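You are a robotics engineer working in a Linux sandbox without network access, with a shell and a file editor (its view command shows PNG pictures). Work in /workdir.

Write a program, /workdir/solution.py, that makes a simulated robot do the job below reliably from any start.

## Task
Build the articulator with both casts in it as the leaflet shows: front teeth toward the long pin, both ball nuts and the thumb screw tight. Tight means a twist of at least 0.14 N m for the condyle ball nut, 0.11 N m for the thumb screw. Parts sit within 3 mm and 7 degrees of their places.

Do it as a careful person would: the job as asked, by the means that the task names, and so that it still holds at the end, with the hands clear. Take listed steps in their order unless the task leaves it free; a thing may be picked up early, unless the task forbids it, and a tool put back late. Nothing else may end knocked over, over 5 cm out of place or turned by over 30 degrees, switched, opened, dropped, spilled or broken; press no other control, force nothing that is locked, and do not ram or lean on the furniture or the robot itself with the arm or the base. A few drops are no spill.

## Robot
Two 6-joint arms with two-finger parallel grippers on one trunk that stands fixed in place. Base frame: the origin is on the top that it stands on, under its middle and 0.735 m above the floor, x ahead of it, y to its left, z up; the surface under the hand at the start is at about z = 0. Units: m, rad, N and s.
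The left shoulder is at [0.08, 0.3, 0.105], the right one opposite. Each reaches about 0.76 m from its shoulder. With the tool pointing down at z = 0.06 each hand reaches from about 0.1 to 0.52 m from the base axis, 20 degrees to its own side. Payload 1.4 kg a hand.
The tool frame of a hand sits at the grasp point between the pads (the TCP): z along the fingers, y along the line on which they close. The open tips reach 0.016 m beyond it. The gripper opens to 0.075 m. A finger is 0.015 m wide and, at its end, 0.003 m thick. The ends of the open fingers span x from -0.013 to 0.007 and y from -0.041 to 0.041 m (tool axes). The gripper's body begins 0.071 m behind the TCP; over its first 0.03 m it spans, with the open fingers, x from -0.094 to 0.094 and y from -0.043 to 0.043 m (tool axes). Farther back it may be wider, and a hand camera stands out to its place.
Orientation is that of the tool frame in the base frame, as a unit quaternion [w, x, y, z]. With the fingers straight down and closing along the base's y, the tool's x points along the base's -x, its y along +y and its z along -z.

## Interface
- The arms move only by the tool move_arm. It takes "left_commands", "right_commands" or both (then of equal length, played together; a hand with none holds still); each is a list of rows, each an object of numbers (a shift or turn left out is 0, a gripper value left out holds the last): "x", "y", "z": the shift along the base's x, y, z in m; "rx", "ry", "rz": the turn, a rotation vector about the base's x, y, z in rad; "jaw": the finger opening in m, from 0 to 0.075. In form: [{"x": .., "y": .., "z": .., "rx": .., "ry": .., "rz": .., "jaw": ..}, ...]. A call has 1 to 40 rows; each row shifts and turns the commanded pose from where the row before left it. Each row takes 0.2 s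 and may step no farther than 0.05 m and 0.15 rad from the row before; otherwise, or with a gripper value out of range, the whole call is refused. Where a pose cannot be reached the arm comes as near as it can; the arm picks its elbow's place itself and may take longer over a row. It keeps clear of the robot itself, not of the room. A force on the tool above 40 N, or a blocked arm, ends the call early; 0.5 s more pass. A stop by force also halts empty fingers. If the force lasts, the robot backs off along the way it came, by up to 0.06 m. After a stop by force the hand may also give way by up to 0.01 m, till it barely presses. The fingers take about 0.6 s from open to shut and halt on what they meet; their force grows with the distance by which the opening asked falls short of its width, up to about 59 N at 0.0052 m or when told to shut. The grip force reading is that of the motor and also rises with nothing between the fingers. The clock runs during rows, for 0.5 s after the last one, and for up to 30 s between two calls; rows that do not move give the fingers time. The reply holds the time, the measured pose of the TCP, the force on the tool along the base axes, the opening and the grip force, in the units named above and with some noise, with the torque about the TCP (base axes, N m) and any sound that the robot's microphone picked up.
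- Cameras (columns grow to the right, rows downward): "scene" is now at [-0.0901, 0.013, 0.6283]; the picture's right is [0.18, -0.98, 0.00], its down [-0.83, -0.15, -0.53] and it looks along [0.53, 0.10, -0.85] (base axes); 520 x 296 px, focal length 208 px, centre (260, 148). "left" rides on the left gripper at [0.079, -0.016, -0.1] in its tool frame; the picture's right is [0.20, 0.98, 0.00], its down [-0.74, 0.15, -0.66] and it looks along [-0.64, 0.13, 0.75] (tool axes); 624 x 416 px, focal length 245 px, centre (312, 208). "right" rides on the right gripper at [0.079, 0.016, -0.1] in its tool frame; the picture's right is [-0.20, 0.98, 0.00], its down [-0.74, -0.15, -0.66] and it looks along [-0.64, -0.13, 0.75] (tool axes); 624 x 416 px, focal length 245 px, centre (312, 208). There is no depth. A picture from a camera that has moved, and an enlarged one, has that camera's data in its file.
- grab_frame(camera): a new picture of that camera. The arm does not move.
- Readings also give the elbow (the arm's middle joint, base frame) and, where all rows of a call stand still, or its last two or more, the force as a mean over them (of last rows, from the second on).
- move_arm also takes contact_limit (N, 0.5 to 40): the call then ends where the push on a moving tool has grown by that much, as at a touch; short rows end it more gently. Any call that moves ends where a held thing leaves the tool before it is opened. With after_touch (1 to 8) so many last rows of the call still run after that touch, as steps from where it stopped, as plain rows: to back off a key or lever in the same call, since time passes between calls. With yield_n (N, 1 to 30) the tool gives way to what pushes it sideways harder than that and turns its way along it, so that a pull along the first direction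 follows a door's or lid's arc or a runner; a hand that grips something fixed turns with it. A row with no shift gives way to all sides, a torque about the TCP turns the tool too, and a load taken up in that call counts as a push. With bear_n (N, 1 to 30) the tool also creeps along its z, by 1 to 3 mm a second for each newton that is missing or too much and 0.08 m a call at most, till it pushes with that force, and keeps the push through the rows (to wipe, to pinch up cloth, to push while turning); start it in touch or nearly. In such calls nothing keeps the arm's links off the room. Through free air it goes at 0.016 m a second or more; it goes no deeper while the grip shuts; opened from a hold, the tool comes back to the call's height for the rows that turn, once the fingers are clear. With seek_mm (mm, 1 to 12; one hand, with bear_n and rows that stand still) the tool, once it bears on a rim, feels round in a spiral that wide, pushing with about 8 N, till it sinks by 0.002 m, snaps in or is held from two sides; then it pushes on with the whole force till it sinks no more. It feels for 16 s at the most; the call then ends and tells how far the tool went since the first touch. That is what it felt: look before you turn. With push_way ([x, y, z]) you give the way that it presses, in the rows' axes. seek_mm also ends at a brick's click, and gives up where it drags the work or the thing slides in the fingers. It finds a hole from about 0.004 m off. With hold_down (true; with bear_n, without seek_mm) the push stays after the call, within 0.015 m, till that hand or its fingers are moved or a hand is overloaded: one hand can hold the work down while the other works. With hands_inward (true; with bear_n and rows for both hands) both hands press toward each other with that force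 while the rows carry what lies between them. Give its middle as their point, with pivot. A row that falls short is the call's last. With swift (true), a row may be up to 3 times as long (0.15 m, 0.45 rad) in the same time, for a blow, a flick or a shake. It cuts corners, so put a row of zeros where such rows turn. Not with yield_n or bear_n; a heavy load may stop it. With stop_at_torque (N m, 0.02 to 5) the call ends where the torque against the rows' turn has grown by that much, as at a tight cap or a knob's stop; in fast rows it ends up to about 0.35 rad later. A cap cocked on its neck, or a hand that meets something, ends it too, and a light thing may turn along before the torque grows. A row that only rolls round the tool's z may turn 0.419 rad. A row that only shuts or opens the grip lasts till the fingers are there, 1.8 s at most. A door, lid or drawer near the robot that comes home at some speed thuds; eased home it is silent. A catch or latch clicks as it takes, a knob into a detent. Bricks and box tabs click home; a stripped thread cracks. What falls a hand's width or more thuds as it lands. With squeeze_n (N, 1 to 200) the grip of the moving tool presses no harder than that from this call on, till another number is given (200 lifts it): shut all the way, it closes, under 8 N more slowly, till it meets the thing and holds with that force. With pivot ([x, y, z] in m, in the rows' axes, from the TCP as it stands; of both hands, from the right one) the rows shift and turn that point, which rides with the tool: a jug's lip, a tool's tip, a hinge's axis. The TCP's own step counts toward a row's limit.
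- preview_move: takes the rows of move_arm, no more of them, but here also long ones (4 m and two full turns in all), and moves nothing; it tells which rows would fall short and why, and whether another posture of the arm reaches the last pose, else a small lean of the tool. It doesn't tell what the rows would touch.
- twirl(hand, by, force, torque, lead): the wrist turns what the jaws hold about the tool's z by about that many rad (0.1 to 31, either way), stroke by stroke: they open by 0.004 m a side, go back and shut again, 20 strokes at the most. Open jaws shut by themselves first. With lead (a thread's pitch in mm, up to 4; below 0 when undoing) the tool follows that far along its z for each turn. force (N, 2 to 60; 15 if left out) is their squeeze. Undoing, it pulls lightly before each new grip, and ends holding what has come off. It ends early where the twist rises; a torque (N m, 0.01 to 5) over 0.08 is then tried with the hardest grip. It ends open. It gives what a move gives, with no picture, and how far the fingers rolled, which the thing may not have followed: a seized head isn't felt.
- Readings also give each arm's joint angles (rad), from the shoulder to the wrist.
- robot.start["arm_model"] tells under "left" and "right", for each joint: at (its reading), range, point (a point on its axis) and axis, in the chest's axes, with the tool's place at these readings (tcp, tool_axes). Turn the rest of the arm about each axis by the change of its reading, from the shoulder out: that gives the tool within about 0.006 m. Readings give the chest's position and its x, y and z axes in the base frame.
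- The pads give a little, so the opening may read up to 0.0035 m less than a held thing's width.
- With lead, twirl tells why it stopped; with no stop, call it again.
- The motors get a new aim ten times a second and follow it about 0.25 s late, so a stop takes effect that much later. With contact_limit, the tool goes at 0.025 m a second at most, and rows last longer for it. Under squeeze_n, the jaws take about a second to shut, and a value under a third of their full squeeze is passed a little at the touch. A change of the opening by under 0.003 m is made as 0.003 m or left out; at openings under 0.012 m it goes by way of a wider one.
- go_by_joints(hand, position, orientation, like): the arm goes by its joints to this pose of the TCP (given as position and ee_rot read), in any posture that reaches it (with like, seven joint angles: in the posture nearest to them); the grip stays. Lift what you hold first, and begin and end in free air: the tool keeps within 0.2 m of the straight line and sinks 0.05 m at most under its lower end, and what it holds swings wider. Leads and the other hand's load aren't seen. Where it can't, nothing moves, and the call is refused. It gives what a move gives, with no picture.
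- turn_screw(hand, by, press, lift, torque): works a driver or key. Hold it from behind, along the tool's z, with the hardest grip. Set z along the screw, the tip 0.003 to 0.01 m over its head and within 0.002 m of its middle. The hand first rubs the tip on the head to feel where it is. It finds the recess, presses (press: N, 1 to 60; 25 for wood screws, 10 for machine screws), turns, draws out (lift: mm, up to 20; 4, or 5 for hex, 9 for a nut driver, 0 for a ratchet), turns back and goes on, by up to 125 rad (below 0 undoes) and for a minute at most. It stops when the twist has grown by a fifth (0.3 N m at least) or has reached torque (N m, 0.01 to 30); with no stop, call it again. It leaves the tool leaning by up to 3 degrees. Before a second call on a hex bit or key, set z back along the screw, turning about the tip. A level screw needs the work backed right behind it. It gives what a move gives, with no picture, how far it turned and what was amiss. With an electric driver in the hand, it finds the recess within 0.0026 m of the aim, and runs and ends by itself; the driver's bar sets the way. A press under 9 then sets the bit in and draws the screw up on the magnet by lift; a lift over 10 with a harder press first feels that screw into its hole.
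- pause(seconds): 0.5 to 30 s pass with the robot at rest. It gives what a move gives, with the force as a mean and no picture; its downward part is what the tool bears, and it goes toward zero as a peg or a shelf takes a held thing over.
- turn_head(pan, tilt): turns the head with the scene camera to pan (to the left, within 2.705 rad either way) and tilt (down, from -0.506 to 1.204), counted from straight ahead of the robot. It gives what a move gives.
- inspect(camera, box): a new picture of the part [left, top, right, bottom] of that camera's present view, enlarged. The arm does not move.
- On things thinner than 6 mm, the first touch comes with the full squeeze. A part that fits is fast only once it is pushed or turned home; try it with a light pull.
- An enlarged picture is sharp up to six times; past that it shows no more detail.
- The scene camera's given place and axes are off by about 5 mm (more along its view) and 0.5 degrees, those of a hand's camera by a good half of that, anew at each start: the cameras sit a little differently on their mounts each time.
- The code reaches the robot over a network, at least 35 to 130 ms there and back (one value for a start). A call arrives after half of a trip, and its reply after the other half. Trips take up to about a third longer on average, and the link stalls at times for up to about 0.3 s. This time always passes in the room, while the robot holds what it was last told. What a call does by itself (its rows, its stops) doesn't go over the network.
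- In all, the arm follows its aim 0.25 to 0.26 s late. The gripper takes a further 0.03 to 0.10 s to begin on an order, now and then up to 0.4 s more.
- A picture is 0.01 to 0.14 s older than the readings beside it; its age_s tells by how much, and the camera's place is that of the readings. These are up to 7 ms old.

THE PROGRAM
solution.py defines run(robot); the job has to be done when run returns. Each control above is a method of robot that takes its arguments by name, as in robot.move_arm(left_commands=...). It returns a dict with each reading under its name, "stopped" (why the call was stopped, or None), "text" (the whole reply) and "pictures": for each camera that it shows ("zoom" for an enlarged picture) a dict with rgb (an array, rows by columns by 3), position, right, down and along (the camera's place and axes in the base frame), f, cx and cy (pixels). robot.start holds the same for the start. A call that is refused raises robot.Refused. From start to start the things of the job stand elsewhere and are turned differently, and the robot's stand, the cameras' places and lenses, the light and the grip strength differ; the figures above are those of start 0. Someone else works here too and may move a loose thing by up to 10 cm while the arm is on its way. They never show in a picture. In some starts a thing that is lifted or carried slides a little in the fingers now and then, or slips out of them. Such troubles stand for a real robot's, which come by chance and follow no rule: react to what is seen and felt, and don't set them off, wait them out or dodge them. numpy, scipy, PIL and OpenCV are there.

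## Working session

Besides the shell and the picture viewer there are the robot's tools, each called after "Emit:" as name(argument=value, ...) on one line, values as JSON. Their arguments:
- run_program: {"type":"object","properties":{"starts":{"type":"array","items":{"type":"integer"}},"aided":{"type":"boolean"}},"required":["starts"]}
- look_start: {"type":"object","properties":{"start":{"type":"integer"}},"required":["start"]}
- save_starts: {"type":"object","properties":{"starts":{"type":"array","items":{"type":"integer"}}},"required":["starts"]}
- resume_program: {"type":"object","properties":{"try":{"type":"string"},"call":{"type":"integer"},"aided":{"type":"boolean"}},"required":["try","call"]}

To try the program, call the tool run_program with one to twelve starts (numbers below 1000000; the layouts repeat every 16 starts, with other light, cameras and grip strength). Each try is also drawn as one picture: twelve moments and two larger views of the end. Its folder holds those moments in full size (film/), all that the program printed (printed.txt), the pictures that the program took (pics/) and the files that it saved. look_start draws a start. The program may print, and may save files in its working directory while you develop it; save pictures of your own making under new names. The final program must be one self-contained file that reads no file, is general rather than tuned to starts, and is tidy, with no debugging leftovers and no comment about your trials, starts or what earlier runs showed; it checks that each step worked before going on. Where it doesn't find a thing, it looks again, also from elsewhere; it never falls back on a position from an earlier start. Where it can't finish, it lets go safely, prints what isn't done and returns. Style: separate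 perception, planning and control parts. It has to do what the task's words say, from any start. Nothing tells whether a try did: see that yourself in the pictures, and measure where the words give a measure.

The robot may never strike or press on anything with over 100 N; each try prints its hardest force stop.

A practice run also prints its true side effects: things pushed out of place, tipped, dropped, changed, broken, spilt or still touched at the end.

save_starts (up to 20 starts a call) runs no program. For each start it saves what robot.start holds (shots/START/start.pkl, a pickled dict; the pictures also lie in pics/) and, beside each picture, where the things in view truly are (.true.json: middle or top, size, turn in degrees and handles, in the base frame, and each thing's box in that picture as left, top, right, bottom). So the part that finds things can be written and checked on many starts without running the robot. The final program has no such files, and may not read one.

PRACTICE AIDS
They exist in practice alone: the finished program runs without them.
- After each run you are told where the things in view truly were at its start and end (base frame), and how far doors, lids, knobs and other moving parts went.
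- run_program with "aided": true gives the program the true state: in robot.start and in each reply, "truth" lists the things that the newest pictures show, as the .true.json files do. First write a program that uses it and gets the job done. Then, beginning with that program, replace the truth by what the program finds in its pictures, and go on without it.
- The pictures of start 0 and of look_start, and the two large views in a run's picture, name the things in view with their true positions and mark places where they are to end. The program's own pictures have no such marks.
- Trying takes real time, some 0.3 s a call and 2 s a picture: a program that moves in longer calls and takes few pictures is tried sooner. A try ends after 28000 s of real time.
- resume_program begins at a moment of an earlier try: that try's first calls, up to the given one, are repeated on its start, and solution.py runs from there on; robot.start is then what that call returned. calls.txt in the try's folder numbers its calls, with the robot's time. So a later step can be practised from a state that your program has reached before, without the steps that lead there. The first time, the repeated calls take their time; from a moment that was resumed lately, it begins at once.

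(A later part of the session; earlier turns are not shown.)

```bash
cd /workdir; ls; ls dev dev/src; wc -l dev/src/*.py; cat solution.py; ls runs | tail -20; df -h /workdir | tail -1
```

```text
dev
pics
runs
shots
solution.py
start0
dev:
__pycache__
ba.py
ba2.py
bodies.pkl
build.py
ed.py
edge.pkl
fing0.py
fing1.py
fitlib.py
fr0.py
fr1.py
grip0.py
hands.pkl
harness.py
kin0.py
kin1.py
kin2.py
kin_data.pkl
lib.py
par.json
rect0.py
rect1.py
seats.py
shapes_p.py
sheet.py
src
t1.py
t_plan.py
t_scene.py
t_search.py
t_self.py
t_self2.py
t_self3.py
t_sw.py
t_ua.py
tw.py
ws.py
x_core.py

dev/src:
a_geometry.py
b_solids.py
c_parts.py
d_tracker.py
e_hand.py
f_search.py
g_scene.py
h_plan.py
i_arm.py
i_fit.py
i_screw.py
j_job.py
   207 dev/src/a_geometry.py
   135 dev/src/b_solids.py
   211 dev/src/c_parts.py
   394 dev/src/d_tracker.py
   106 dev/src/e_hand.py
   103 dev/src/f_search.py
   321 dev/src/g_scene.py
   257 dev/src/h_plan.py
   117 dev/src/i_arm.py
   149 dev/src/i_fit.py
   108 dev/src/i_screw.py
   153 dev/src/j_job.py
  2261 total
import sys; sys.path.insert(0,'/workdir/dev')
from harness import *
def run(robot): whole(robot)
010_start7
011_start0
012_start0
013_start0
014_start0
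015_start0
016_start0
017_start16
017_start19
017_start23
017_start29
018_start23
019_start33
019_start34
019_start36
019_start37
019_start39
019_start42
019_start43
019_start47
/dev/vda        252G  3.9G   78G   5% /
```

```bash
cd /workdir/dev; cat src/a_geometry.py src/b_solids.py src/c_parts.py
```

```text
"""Builds the dental articulator of the leaflet, with both casts in it.

The file has five parts: geometry, the shapes of the parts, perception, planning and control.
The job itself, step by step, stands at the end.  Lengths are in metres, except in the shape
tables, which are in millimetres.
"""
import contextlib
import itertools
import math

import cv2
import numpy as np
from scipy.linalg import block_diag
from scipy.spatial import ConvexHull
from scipy.spatial.distance import cdist
from scipy.spatial.transform import Rotation

cv2.setNumThreads(1)

# =============================================================================================
# Geometry
# =============================================================================================

MM = 0.001
DEG = math.pi / 180
UP = np.array([0.0, 0.0, 1.0])
DOWN = np.diag([-1.0, 1.0, -1.0])


def rot(vector):
    return cv2.Rodrigues(np.asarray(vector, float))[0]


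def rotvec(matrix):
    return Rotation.from_matrix(matrix).as_rotvec()


def rot_x(a):
    c, s = math.cos(a), math.sin(a)
    return np.array([[1, 0, 0], [0, c, -s], [0, s, c]])


def rot_y(a):
    c, s = math.cos(a), math.sin(a)
    return np.array([[c, 0, s], [0, 1, 0], [-s, 0, c]])


def rot_z(a):
    c, s = math.cos(a), math.sin(a)
    return np.array([[c, -s, 0], [s, c, 0], [0, 0, 1]])


def pose(rotation=None, position=None):
    T = np.eye(4)
    if rotation is not None:
        T[:3, :3] = rotation
    if position is not None:
        T[:3, 3] = position
    return T


def inverse(T):
    return pose(T[:3, :3].T, -T[:3, :3].T @ T[:3, 3])


def apply(T, points):
    return np.asarray(points, float) @ T[:3, :3].T + T[:3, 3]


def shifted(T, shift):
    return pose(T[:3, :3], T[:3, 3] + shift)


def turned(T, vector, about):
    """T turned by a rotation vector about a point, both in T's parent frame."""
    R = rot(vector)
    return pose(R @ T[:3, :3], about + R @ (T[:3, 3] - about))


def step(twist):
    """The pose of a twist (shift, rotation vector)."""
    return pose(rot(twist[3:]), twist[:3])


def twist_of(T):
    return np.r_[T[:3, 3], rotvec(T[:3, :3])]


def difference(A, B):
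    """The shift and turn, along the parent's axes, that take pose A to pose B."""
    return np.r_[B[:3, 3] - A[:3, 3], rotvec(B[:3, :3] @ A[:3, :3].T)]


def moved(T, change):
    """The pose that differs from T by a shift and turn along the parent's axes."""
    return pose(rot(change[3:]) @ T[:3, :3], T[:3, 3] + change[:3])


def norm(v):
    return float(np.linalg.norm(v))


def unit(v):
    return v / np.maximum(np.linalg.norm(v, axis=-1, keepdims=True), 1e-12)


def wrap(angle, period=2 * math.pi):
    return (angle + period / 2) % period - period / 2


def yaw_of(T):
    return math.atan2(T[1, 0] - T[0, 1], T[0, 0] + T[1, 1])


def lean_of(T):
    return math.acos(min(1.0, max(-1.0, T[2, 2])))


def upright(T):
    return pose(rot_z(yaw_of(T)), T[:3, 3])


def spread(shift, turn):
    """A covariance from standard deviations in mm and degrees (one number or three each)."""
    return np.diag(np.r_[np.ones(3) * shift * MM, np.ones(3) * turn * DEG] ** 2)


def recast(cov, rotation):
    """The covariance of a twist, along axes that are turned by the rotation."""
    both = np.kron(np.eye(2), rotation)
    return both.T @ cov @ both


def carried(cov, T):
    """The covariance of a twist of a frame, as that of the twist of its child at T."""
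    back = inverse(T)
    A = np.kron(np.eye(2), back[:3, :3])
    A[:3, 3:] = np.cross(back[:3, 3], back[:3, :3].T).T
    return A @ cov @ A.T


def between(A, B, share):
    return moved(A, share * difference(A, B))


def tool_axes(heading, tilt):
    """Fingers down and closing level, then tilted to point toward the heading."""
    return rot_z(heading) @ rot_y(-tilt) @ DOWN


class Chain:
    """The kinematics of one arm, with the elbow up."""

    LOWEST = np.array([-2.5, -1.53, 0.035, -1.536, -1.53, -2.059])
    HIGHEST = np.array([2.5, 2.05, 3.05, 1.536, 1.53, 2.059])
    SHOULDER, UPPER_ARM, WRIST = 0.02, 0.264, 0.074
    FOREARM = np.array([0.245, 0.0, 0.06])
    TOOL = np.array([-0.044, 0.0, -0.1663])
    HAND_BALLS = np.array([[0.082, -0.018, -0.129, 0.066], [-0.029, -0.005, -0.071, 0.12]])

    def __init__(self, foot):
        self.foot = np.asarray(foot, float)

    def frames(self, q):
        """The poses of the shoulder, the upper arm, the forearm and the tool."""
        shoulder = pose(rot_z(q[0]), self.foot)
        upper = shoulder @ pose(rot_y(q[1]), [self.SHOULDER, 0, 0])
        fore = upper @ pose(rot_y(q[2] - math.pi / 2), [0, 0, self.UPPER_ARM])
        wrist = fore @ pose(rot_y(q[3] - math.pi / 2), self.FOREARM)
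        flange = wrist @ pose(rot_x(q[4]) @ rot_z(q[5]), [0, 0, -self.WRIST])
        return shoulder, upper, fore, flange @ pose(DOWN, self.TOOL)

    def forward(self, q):
        return self.frames(q)[-1]

    def joints(self, T):
        """The joint angles for a pose of the tool; too far away, those of the stretched arm."""
        R = T[:3, :3] @ DOWN
        x, y, z = T[:3, 3] - R @ self.TOOL - self.foot
        swing = math.atan2(y, x)
        M = rot_z(-swing) @ R
        pitch = math.atan2(M[0, 2], M[2, 2])
        out = math.hypot(x, y) - self.SHOULDER + self.WRIST * math.sin(pitch)
        up = z + self.WRIST * math.cos(pitch)
        span, upper, fore = math.hypot(out, up), self.UPPER_ARM, math.hypot(*self.FOREARM)
        bend = (upper ** 2 + span ** 2 - fore ** 2) / (2 * upper * span)
        lift = math.atan2(out, up) - math.acos(min(1.0, bend))
        slope = (math.atan2(out - upper * math.sin(lift), up - upper * math.cos(lift))
                 + math.atan2(self.FOREARM[2], self.FOREARM[0]))
        return np.array([swing, lift, slope - lift, pitch + math.pi - slope,
                         -math.asin(min(1.0, max(-1.0, M[1, 2]))), math.atan2(M[1, 0], M[1, 1])])

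    def margin(self, T):
        """How far, in rad, the joints stay from their limits and the elbow from straight.

        Each centimetre between the hand and the upper arm counts as 0.1 rad.
        """
        q = self.joints(T)
        balls = self.HAND_BALLS * [1, np.sign(self.foot[1]), 1, 1]
        centres = apply(inverse(self.frames(q)[1]) @ T, balls[:, :3])
        centres[:, 2] -= np.clip(centres[:, 2], 0.013, self.UPPER_ARM)
        room = (np.linalg.norm(centres, axis=1) - balls[:, 3]).min()
        return min((q - self.LOWEST).min(), (self.HIGHEST - q).min(), q[2] - 0.55, 10 * room)

    def jacobian(self, q):
        T = self.forward(q)
        return np.array([difference(T, self.forward(q + 1e-4 * e)) for e in np.eye(6)]).T / 1e-4


# =============================================================================================
# Shapes
# =============================================================================================

def circle(radius, x=0.0, y=0.0, sides=40):
    a = np.arange(sides) * 2 * math.pi / sides
    return np.c_[x + radius * np.cos(a), y + radius * np.sin(a)]


def mirrored(half):
    """A whole outline from its left half, listed from the back (+x) to the front."""
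    half = np.asarray(half, float)
    return np.r_[half, (half[half[:, 1] > 0.1] * [1, -1])[::-1]]


def rectangle(x0, x1, y0, y1):
    return np.array([[x1, y0], [x1, y1], [x0, y1], [x0, y0]], float)


def hull_planes(points):
    """Rows (normal, offset) of the convex hull; inside, normal . p + offset is negative."""
    planes = ConvexHull(points).equations
    return planes[np.unique(planes.round(5), axis=0, return_index=True)[1]]


class Solid:
    """A stack of level outlines, bottom first, as the edges that a picture may show of it.

    Each edge has the normals of its two faces.  Creases show from anywhere, other edges only as
    outline.  `unused` lists the levels whose edges are too vague to be measured.  `blocks` are
    the convex pieces that stand for it where it hides or obstructs other things: outlines, or
    lists of its corners.
    """

    def __init__(self, levels, colour, unused=(), blocks=None, sides=True, creases=True,
                 weight=1.0):
        V = np.array([np.c_[outline, np.full(len(outline), z)] for outline, z in levels]) * MM
        ahead = np.roll(V, -1, axis=1)
        faces = unit(np.cross(ahead[1:] - V[:-1], V[1:] - ahead[:-1]))
        caps = np.broadcast_to(UP, (1,) + V.shape[1:])
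        below, above = np.r_[-caps, faces], np.r_[faces, caps]
        used = [k for k in range(len(V)) if k not in unused and k - len(V) not in unused]
        groups = [(V[used], ahead[used], above[used], below[used])]
        if sides:
            groups.append((V[:-1], V[1:], faces, np.roll(faces, 1, axis=1)))
        self.edges = np.concatenate([np.stack(g, 2).reshape(-1, 4, 3) for g in groups])
        n1, n2 = self.edges[:, 2], self.edges[:, 3]
        self.crease = ((n1 * n2).sum(1) < 0.8) & (n1[:, 2] - n2[:, 2] > 0.3) & creases
        self.colour, self.weight = colour, weight
        if blocks is None:
            self.blocks = [V[:, ::max(1, V.shape[1] // 10)].reshape(-1, 3)]
        else:
            self.blocks = [V[:, b].reshape(-1, 3) if isinstance(b, list) else
                           np.r_[np.c_[b, np.full(len(b), levels[0][1])],
                                 np.c_[b, np.full(len(b), levels[-1][1])]] * MM for b in blocks]


class Rim:
    """The upper edge of a recess: all round for a dark hole, else where its wall is in sight."""

    def __init__(self, outline, z, colour, dark=True, weight=2.0):
        V = np.c_[outline, np.full(len(outline), z)] * MM
        ahead = np.roll(V, -1, axis=0)
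        inward = unit(np.cross(UP, ahead - V))
        face = UP + 0 * inward if dark else inward
        self.edges = np.stack([V, ahead, face, unit(face + 0.02 * (inward - UP))], 1)
        self.crease = np.ones(len(V), bool)
        self.colour, self.weight, self.blocks = colour, weight, []


def hole(radius, x, y, z, colour):
    return Rim(circle(radius, x, y, 24), z, colour)


def prism(outline, z0, z1, colour, **options):
    return Solid([(outline, z0), (outline, z1)], colour, **options)


def lathe(profile, colour, x=0.0, y=0.0, **options):
    return Solid([(circle(r, x, y), z) for r, z in profile], colour, **options)


def peg(radius, x, y, z, height, colour):
    return lathe([(radius, z), (radius, z + 0.6 * height), (0.7 * radius, z + height)], colour,
                 x, y, unused=(0, 1))


class Shape:
    """Several solids as one rigid thing: points along their edges, and their convex blocks."""

    SPACING = 1.0 * MM

    def __init__(self, *solids, spacing=SPACING):
        edges = np.concatenate([s.edges for s in solids])
        length = np.linalg.norm(edges[:, 1] - edges[:, 0], axis=1)
        count = np.maximum(1, np.round(length / spacing)).astype(int)
        index = np.repeat(np.arange(len(edges)), count)
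        share = np.concatenate([(np.arange(n) + 0.5) / n for n in count])
        start, end, self.normal1, self.normal2 = edges[index].transpose(1, 0, 2)
        self.points = start + (end - start) * share[:, None]
        self.tangent = unit(end - start)
        self.length = (length / count)[index]

        def per_point(values):
            return np.concatenate([np.broadcast_to(v, len(s.edges))
                                   for s, v in zip(solids, values)])[index]

        self.crease = per_point([s.crease for s in solids])
        self.weight = per_point([s.weight for s in solids])
        self.colour = per_point([COLOURS.index(s.colour) for s in solids])
        self.solid = per_point(range(len(solids)))
        self.blocks = []
        for k, s in enumerate(solids):
            for block in s.blocks:
                middle = (block.min(0) + block.max(0)) / 2
                radius = np.linalg.norm(block - middle, axis=1).max()
                own = k if len(s.blocks) == 1 else -1
                self.blocks.append((hull_planes(block), middle, radius, own))
        self.corners = edges[:, 0]
        cells = np.round(self.points / (4 * MM)).astype(int)
        self.cloud = self.points[np.unique(cells, axis=0, return_index=True)[1]]
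        self.index, self.share, self.edges = index, share, edges
        self.low, self.high = self.corners.min(0), self.corners.max(0)
        self.middle = (self.low + self.high) / 2
        self.radius = np.linalg.norm(self.cloud - self.middle, axis=1).max()

    def distance(self, points):
        """How near the nearest of the points comes to the blocks; below 0 inside them."""
        return min(((points @ planes[:, :3].T + planes[:, 3]).max(1).min()
                    for planes, *_ in self.blocks), default=1.0)


COLOURS = ("none", "blue", "gold", "pink", "orange", "green", "hollow", "dark", "white")


# Each part's frame has x toward the studs, y to the left and z up, as the part sits in the end.

def base_shape():
    plate = mirrored([(98, 62), (96.8, 66.1), (93.8, 68.8), (90, 70), (70, 70), (66.2, 68.6),
                      (63.4, 66), (62, 62), (62, 28.8), (60.3, 24.8), (57.9, 22.9), (55.3, 22.1),
                      (37.3, 22.1), (33.7, 23.1), (32, 24.3), (24.8, 31.4), (16.1, 36.7),
                      (5.7, 39.6), (-5.7, 39.6), (-16.1, 36.7), (-24.8, 31.4), (-31.8, 24.1),
                      (-33.7, 22.7), (-36.9, 22), (-56.4, 22), (-66, 19.5), (-71.5, 14.9),
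                      (-74.6, 10.6), (-77, 0)])
    blocks = [rectangle(62, 98, -69, 69), rectangle(-70, 62, -22, 22), circle(39.5, sides=14),
              circle(21.5, -55, sides=12)]
    solids = [prism(plate, 2, 13.9, "blue", unused=(0,), blocks=blocks),
              peg(4.1, -59, 0, 14, 7, "none")]
    for side in (1, -1):
        solids += [lathe([(2.8, 14), (2.8, 91), (1.8, 93)], "none", 80, 55 * side, unused=(0, 1)),
                   peg(2.9, 13 * side, 0, 14, 6, "none")]
    return Shape(*solids)


def pillar_shape():
    return Shape(lathe([(9.2, 0), (9.95, 0.8), (9.95, 58.1), (9.2, 58.9)], "none", creases=False),
                 Rim(circle(4.1, sides=24), 58.9, "hollow", weight=0.5))


def bar_shape():
    outline = mirrored([(12, 0), (12, 56.2), (10.7, 61.6), (8, 65), (5.3, 66.7), (0, 68),
                        (-5.3, 66.7), (-8, 65), (-10.7, 61.6), (-12, 56.2), (-12, 0)])
    return Shape(prism(outline, 0, 9.9, "blue"), *(hole(3.4, 0, y, 9.9, "blue") for y in (55, -55)))


def nut_shape():
    ball = [(5.8 * math.sin(a), 23.4 - 5.8 * math.cos(a)) for a in np.linspace(35, 174, 13) * DEG]
    return Shape(lathe([(10, 0), (10, 12.9), (2.6, 17.5)], "gold", unused=(2,)),
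                 lathe(ball, "gold", unused=(0, -1)))


def table_shape():
    return Shape(lathe([(13.9, 0), (13.9, 11.1)], "dark"))


PLATE = mirrored([(23, 6.4), (20.1, 17), (13, 24.2), (3, 27), (-3, 27), (-13, 24.2), (-20.1, 17),
                  (-23, 6.4)])
PLASTER = mirrored([(26.2, 24.7), (25.1, 29), (22, 32.1), (17.6, 33.1), (-2.8, 33.1), (-16.3, 29.4),
                    (-26.4, 19.3), (-30.1, 5.6)])


def lower_plate_shape():
    return Shape(prism(PLATE, 0, 7.9, "dark"), *(hole(3.4, x, 0, 7.9, "dark") for x in (13, -13)),
                 *(peg(2.9, 0, y, 7.9, 5.8, "none") for y in (14, -14)))


def upper_plate_shape():
    return Shape(prism(PLATE, 0, 8.8, "orange"), hole(3, 0, 0, 8.8, "none"),
                 *(peg(2.6, x, 0, 8.8, 5.9, "none") for x in (13, -13)))


def lower_cast_shape():
    stone = mirrored([(27.2, 34.2), (24.9, 36.4), (-2.7, 36.4), (-17.1, 32.5), (-27.6, 21.9),
                      (-31.4, 7.7)])
    arch = [([(-12.6, 0), (-7.6, 10), (4.5, 15.6), (26.1, 18.8), (25.3, 36.2), (4.8, 36.1),
              (-15.6, 27.9), (-27.3, 17.3), (-31.9, 0)], 18.3),
            ([(-19.4, 0), (-14.4, 12.7), (3.4, 18.7), (26.3, 22.9), (26, 32.5), (5.7, 31.8),
              (-11.2, 23.5), (-24.7, 11.5), (-27, 0)], 29.4),
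            ([(-22, 0), (-17.7, 11), (1.4, 21.7), (20.1, 24.5), (19.1, 30.3), (2.1, 28.1),
              (-13.1, 22.4), (-21.6, 12.7), (-23.4, 0)], 32.9)]
    pieces = [[2, 3, 4, 5], [1, 2, 5, 6], [0, 1, 6, 7, 8], [0, 15, 10, 9, 8], [15, 14, 11, 10],
              [14, 13, 12, 11]]
    return Shape(prism(PLASTER, 0, 11, "none", unused=(1,)),
                 prism(stone, 11.5, 17, "gold", unused=(1,)),
                 prism(rectangle(16.6, 26.6, -17, 17), 17, 19.3, "gold", unused=(0,), sides=False,
                       creases=False),
                 Solid([(mirrored(half), z) for half, z in arch], "gold", unused=(0,),
                       creases=False, weight=0.4, blocks=pieces))


def upper_cast_shape():
    stone = mirrored([(27.5, 33.9), (25, 36.4), (-2.7, 36.5), (-17, 32.5), (-28.8, 20.5),
                      (-32.7, 6.7)])
    return Shape(prism(PLASTER, 24, 34, "white", unused=(0,)),
                 prism(stone, 14, 22.2, "green", unused=(0,)),
                 *(hole(3.4, 0, y, 34, "white") for y in (14, -14)))


def wax_shape():
    outer = mirrored([(29.9, 17.2), (29.6, 33.3), (28.4, 35.1), (26.5, 36.1), (12.5, 35), (0, 32.3),
                      (-8.3, 29.3), (-15.5, 25.3), (-21.5, 20.3), (-26.3, 13.9), (-29.1, 7.1),
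                      (-30, 0)])
    inner = mirrored([(26.4, 16.2), (26.1, 32.8), (12.9, 31.9), (0, 29), (-8.1, 25.8),
                      (-14.4, 22.1), (-19.7, 17.7), (-23.8, 11.8), (-26.2, 6), (-26.8, 0)])
    return Shape(prism(outer, 0, 11.5, "pink"), Rim(inner, 11.5, "pink", dark=False, weight=1.0))


def upper_arm_shape():
    plate = mirrored([(92.8, 62.1), (92, 64.6), (90, 67.8), (85.3, 69.9), (74.7, 69.9), (70.4, 68.4),
                      (67.9, 65.1), (66.9, 61.8), (66.9, 20), (65.4, 17.6), (63.2, 15.3), (59.6, 14),
                      (25, 14), (21.8, 15.2), (14.6, 21.5), (8, 24.7), (0, 26), (-8, 24.7),
                      (-14.6, 21.5), (-21.8, 15.2), (-25.3, 14), (-64.2, 13.8), (-69.9, 12.5),
                      (-73.6, 9.4), (-75.6, 6.5), (-77, 0)])
    blocks = [rectangle(67, 93, -69, 69), rectangle(-73, 67, -14, 14), circle(25.7, sides=12)]
    solids = [prism(plate, 0, 9.9, "blue", blocks=blocks), hole(4.2, -59, 0, 17.8, "none"),
              lathe([(9.5, 9.9), (9.5, 17.8)], "none", -59, unused=(0,))]
    solids += [hole(3.45, x, 0, 9.9, "blue") for x in (13, 0, -13)]
    solids += [prism(rectangle(70, 90, y - 10.5, y + 10.5), 11, 16.6, "none", unused=(0,))
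               for y in (55, -55)]
    return Shape(*solids)


def pin_shape():
    return Shape(lathe([(1.4, 0), (3.9, 8), (3.9, 98.3)], "none", unused=(0, 1, 2)),
                 lathe([(7.4, 98.3), (7.4, 109), (6.8, 110.4), (5.4, 111)], "pink"))


def screw_shape():
    return Shape(lathe([(12.3, 22.7), (12.3, 33.6)], "dark"),
                 lathe([(8.3, 16.8), (8.3, 22.7)], "dark", unused=(1,)),
                 lathe([(2.9, 0.5), (2.9, 16.8)], "none", unused=(0, 1)))


def finger_shape(side):
    """A finger whose pad lies in the plane y = 0 of the tool's frame."""
    levels = [(rectangle(x0, x1, *sorted([side * y0, side * y1])), z) for z, x0, x1, y0, y1 in
              [(-50, -58.9, 9.3, 2.5, 21.1), (-13.9, -27.5, 8.6, 0.5, 6.7),
               (13.4, -4.5, 7.8, -0.2, 2.4)]]
    return Shape(Solid(levels[:2], "dark", unused=(0, 1)), Solid(levels[1:], "dark", unused=(0,)))


def wrist_shape(camera_y):
    """Boxes round the gripper's body, its motor, and the camera on its stalk."""
    boxes = [(-94, 12, -46, 46, -112, -52), (-80, -8, -36, 36, -240, -112),
             (-8, 70, -12, 12, -142, -112), (70, 106, camera_y - 18, camera_y + 18, -130, -92)]
    return Shape(*(prism(rectangle(*b[:4]), *b[4:], "none") for b in boxes), spacing=4 * MM)


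BOARD_TOP = 8 * MM
BOARD = Shape(prism(rectangle(-134.7, 164.3, -399.4, 399.4), -8, 0, "none", unused=(0,), blocks=[],
                    weight=0.3), spacing=4 * MM)
LEAFLET = Shape(Solid([(rectangle(174, 184, -270, 270), 0), (rectangle(296, 306, -270, 270), 265)],
                      "none"), spacing=4 * MM)
LINKS = [Shape(prism(rectangle(*b[:4]), *b[4:], "none"), spacing=6 * MM) for b in
         [(-40, 55, -42, 42, -105, 35), (-38, 38, -42, 42, 0, 300), (0, 285, -42, 42, -30, 100)]]
FINGERS = {side: finger_shape(side) for side in (1, -1)}
FINGERTIP = np.array([[-5.0, 0, 14.0], [7.8, 0, 14.0]]) * MM
WIDEST, RELEASE = 75 * MM, 9 * MM


class Grip:
    """Where a part is pinched: about the point (x, 0) of its frame, the tips down to height z.

    The fingers close along the part's y, turned by any of the headings (degrees).  The middle of
    the contact lies `depth` above the tips.
    """

    def __init__(self, width, z, x=0.0, headings=(0,), depth=5.0):
        self.width, self.z, self.x, self.depth = width * MM, z * MM, x * MM, depth * MM
        self.headings = np.r_[headings, np.add(headings, 180)] * DEG

    def cost(self, tilt):
        """A tilted pad covers less of a part, which tells most where the grip is shallow."""
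        return tilt * (1.0 + 6 * MM / self.depth)


class Kind:
    """What is known of a part beforehand.

    `turns` counts the headings in which it looks alike (0 if round) and `raised` is how high it
    waits above the board.  `place` is its origin on the part named by `on`; it first touches
    `travel` above that, and the last `thread` of that way has to be screwed.  `clarity` is below
    1 where its edges are faint.
    """

    def __init__(self, name, shape, colour, turns=1, raised=0.0, grips=(), squeeze=40.0, on=None,
                 place=(0, 0, 0), travel=0.0, thread=0.0, torque=0.0, clarity=1.0):
        self.name, self.shape, self.colour, self.turns = name, shape, colour, turns
        self.raised, self.grips, self.squeeze = raised * MM, grips, squeeze
        self.on, self.place, self.travel = on, np.array(place, float) * MM, travel * MM
        self.thread, self.torque, self.clarity = thread * MM, torque, clarity


ACROSS, ALL_ROUND = (90,), range(0, 180, 15)
HOLDER = Kind("holder", Shape(prism(rectangle(-14.9, 14.9, -39.9, 39.9), 0, 29.8, "none")), None, 2)
BASE = Kind("base", base_shape(), "blue")
PILLAR = Kind("pillar", pillar_shape(), None, 0, 0, [Grip(20, 36, 0, ALL_ROUND, 11)],
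              on="base", place=(80, 55, 14), travel=79, clarity=0.9)
BAR = Kind("cross bar", bar_shape(), "blue", 2, 8, [Grip(24, -2, 0, ACROSS, 7)],
           on="base", place=(80, 0, 73), travel=20)
NUT = Kind("ball nut", nut_shape(), "gold", 0, 0, [Grip(20, 2.5, 0, ALL_ROUND)],
           on="base", place=(80, 55, 83), travel=10, thread=6.6, torque=0.14)
TABLE = Kind("incisal table", table_shape(), None, 0, 0, [Grip(28, 2, 0, ALL_ROUND)],
             on="base", place=(-59, 0, 14.7), travel=7)
LOWER_PLATE = Kind("lower plate", lower_plate_shape(), None, 2, 0,
                   [Grip(54, 1.7, depth=3), Grip(46, 1.7, 0, ACROSS, 3)],
                   on="base", place=(0, 0, 14), travel=6)
LOWER_CAST = Kind("lower cast", lower_cast_shape(), "gold", 1, 0, [Grip(58.6, 8, -2.1, ACROSS, 6)],
                  on="lower plate", place=(0, 0, 8), travel=6)
WAX = Kind("wax bite", wax_shape(), "pink", 1, 0, [Grip(60, 2, 0, ACROSS)], squeeze=8,
           on="lower cast", place=(-1.7, 0, 30.1), travel=4.5)
UPPER_CAST = Kind("upper cast", upper_cast_shape(), "white", 1, 4.2,
                  [Grip(60.2, 12, -2.6, ACROSS, 6)],
                  on="wax bite", place=(1.7, 0, 7.5), travel=4.5, clarity=0.8)
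UPPER_PLATE = Kind("upper plate", upper_plate_shape(), "orange", 2, 8.2,
                   [Grip(54, 1.7, depth=3.5), Grip(46, 1.7, 0, ACROSS, 3.5)],
                   on="upper cast", place=(0, 0, 34.3), travel=7)
UPPER_ARM = Kind("upper arm", upper_arm_shape(), "blue", 1, 8,
                 [Grip(28, -3, 40, depth=8), Grip(52, 0.5, 0, range(-30, 31, 10), 4.5)],
                 on="upper plate", place=(0, 0, 9), travel=10)
PIN = Kind("incisal pin", pin_shape(), "pink", 0, 0, [Grip(15, 98, 0, ALL_ROUND, 6)],
           on="upper arm", place=(-59, 0, -78), travel=96)
SCREW = Kind("thumb screw", screw_shape(), None, 0, 13.5, [Grip(24.6, 22, 0, ALL_ROUND)],
             on="upper arm", place=(0, 0, -6.8), travel=16.8, thread=6.6, torque=0.11)
```

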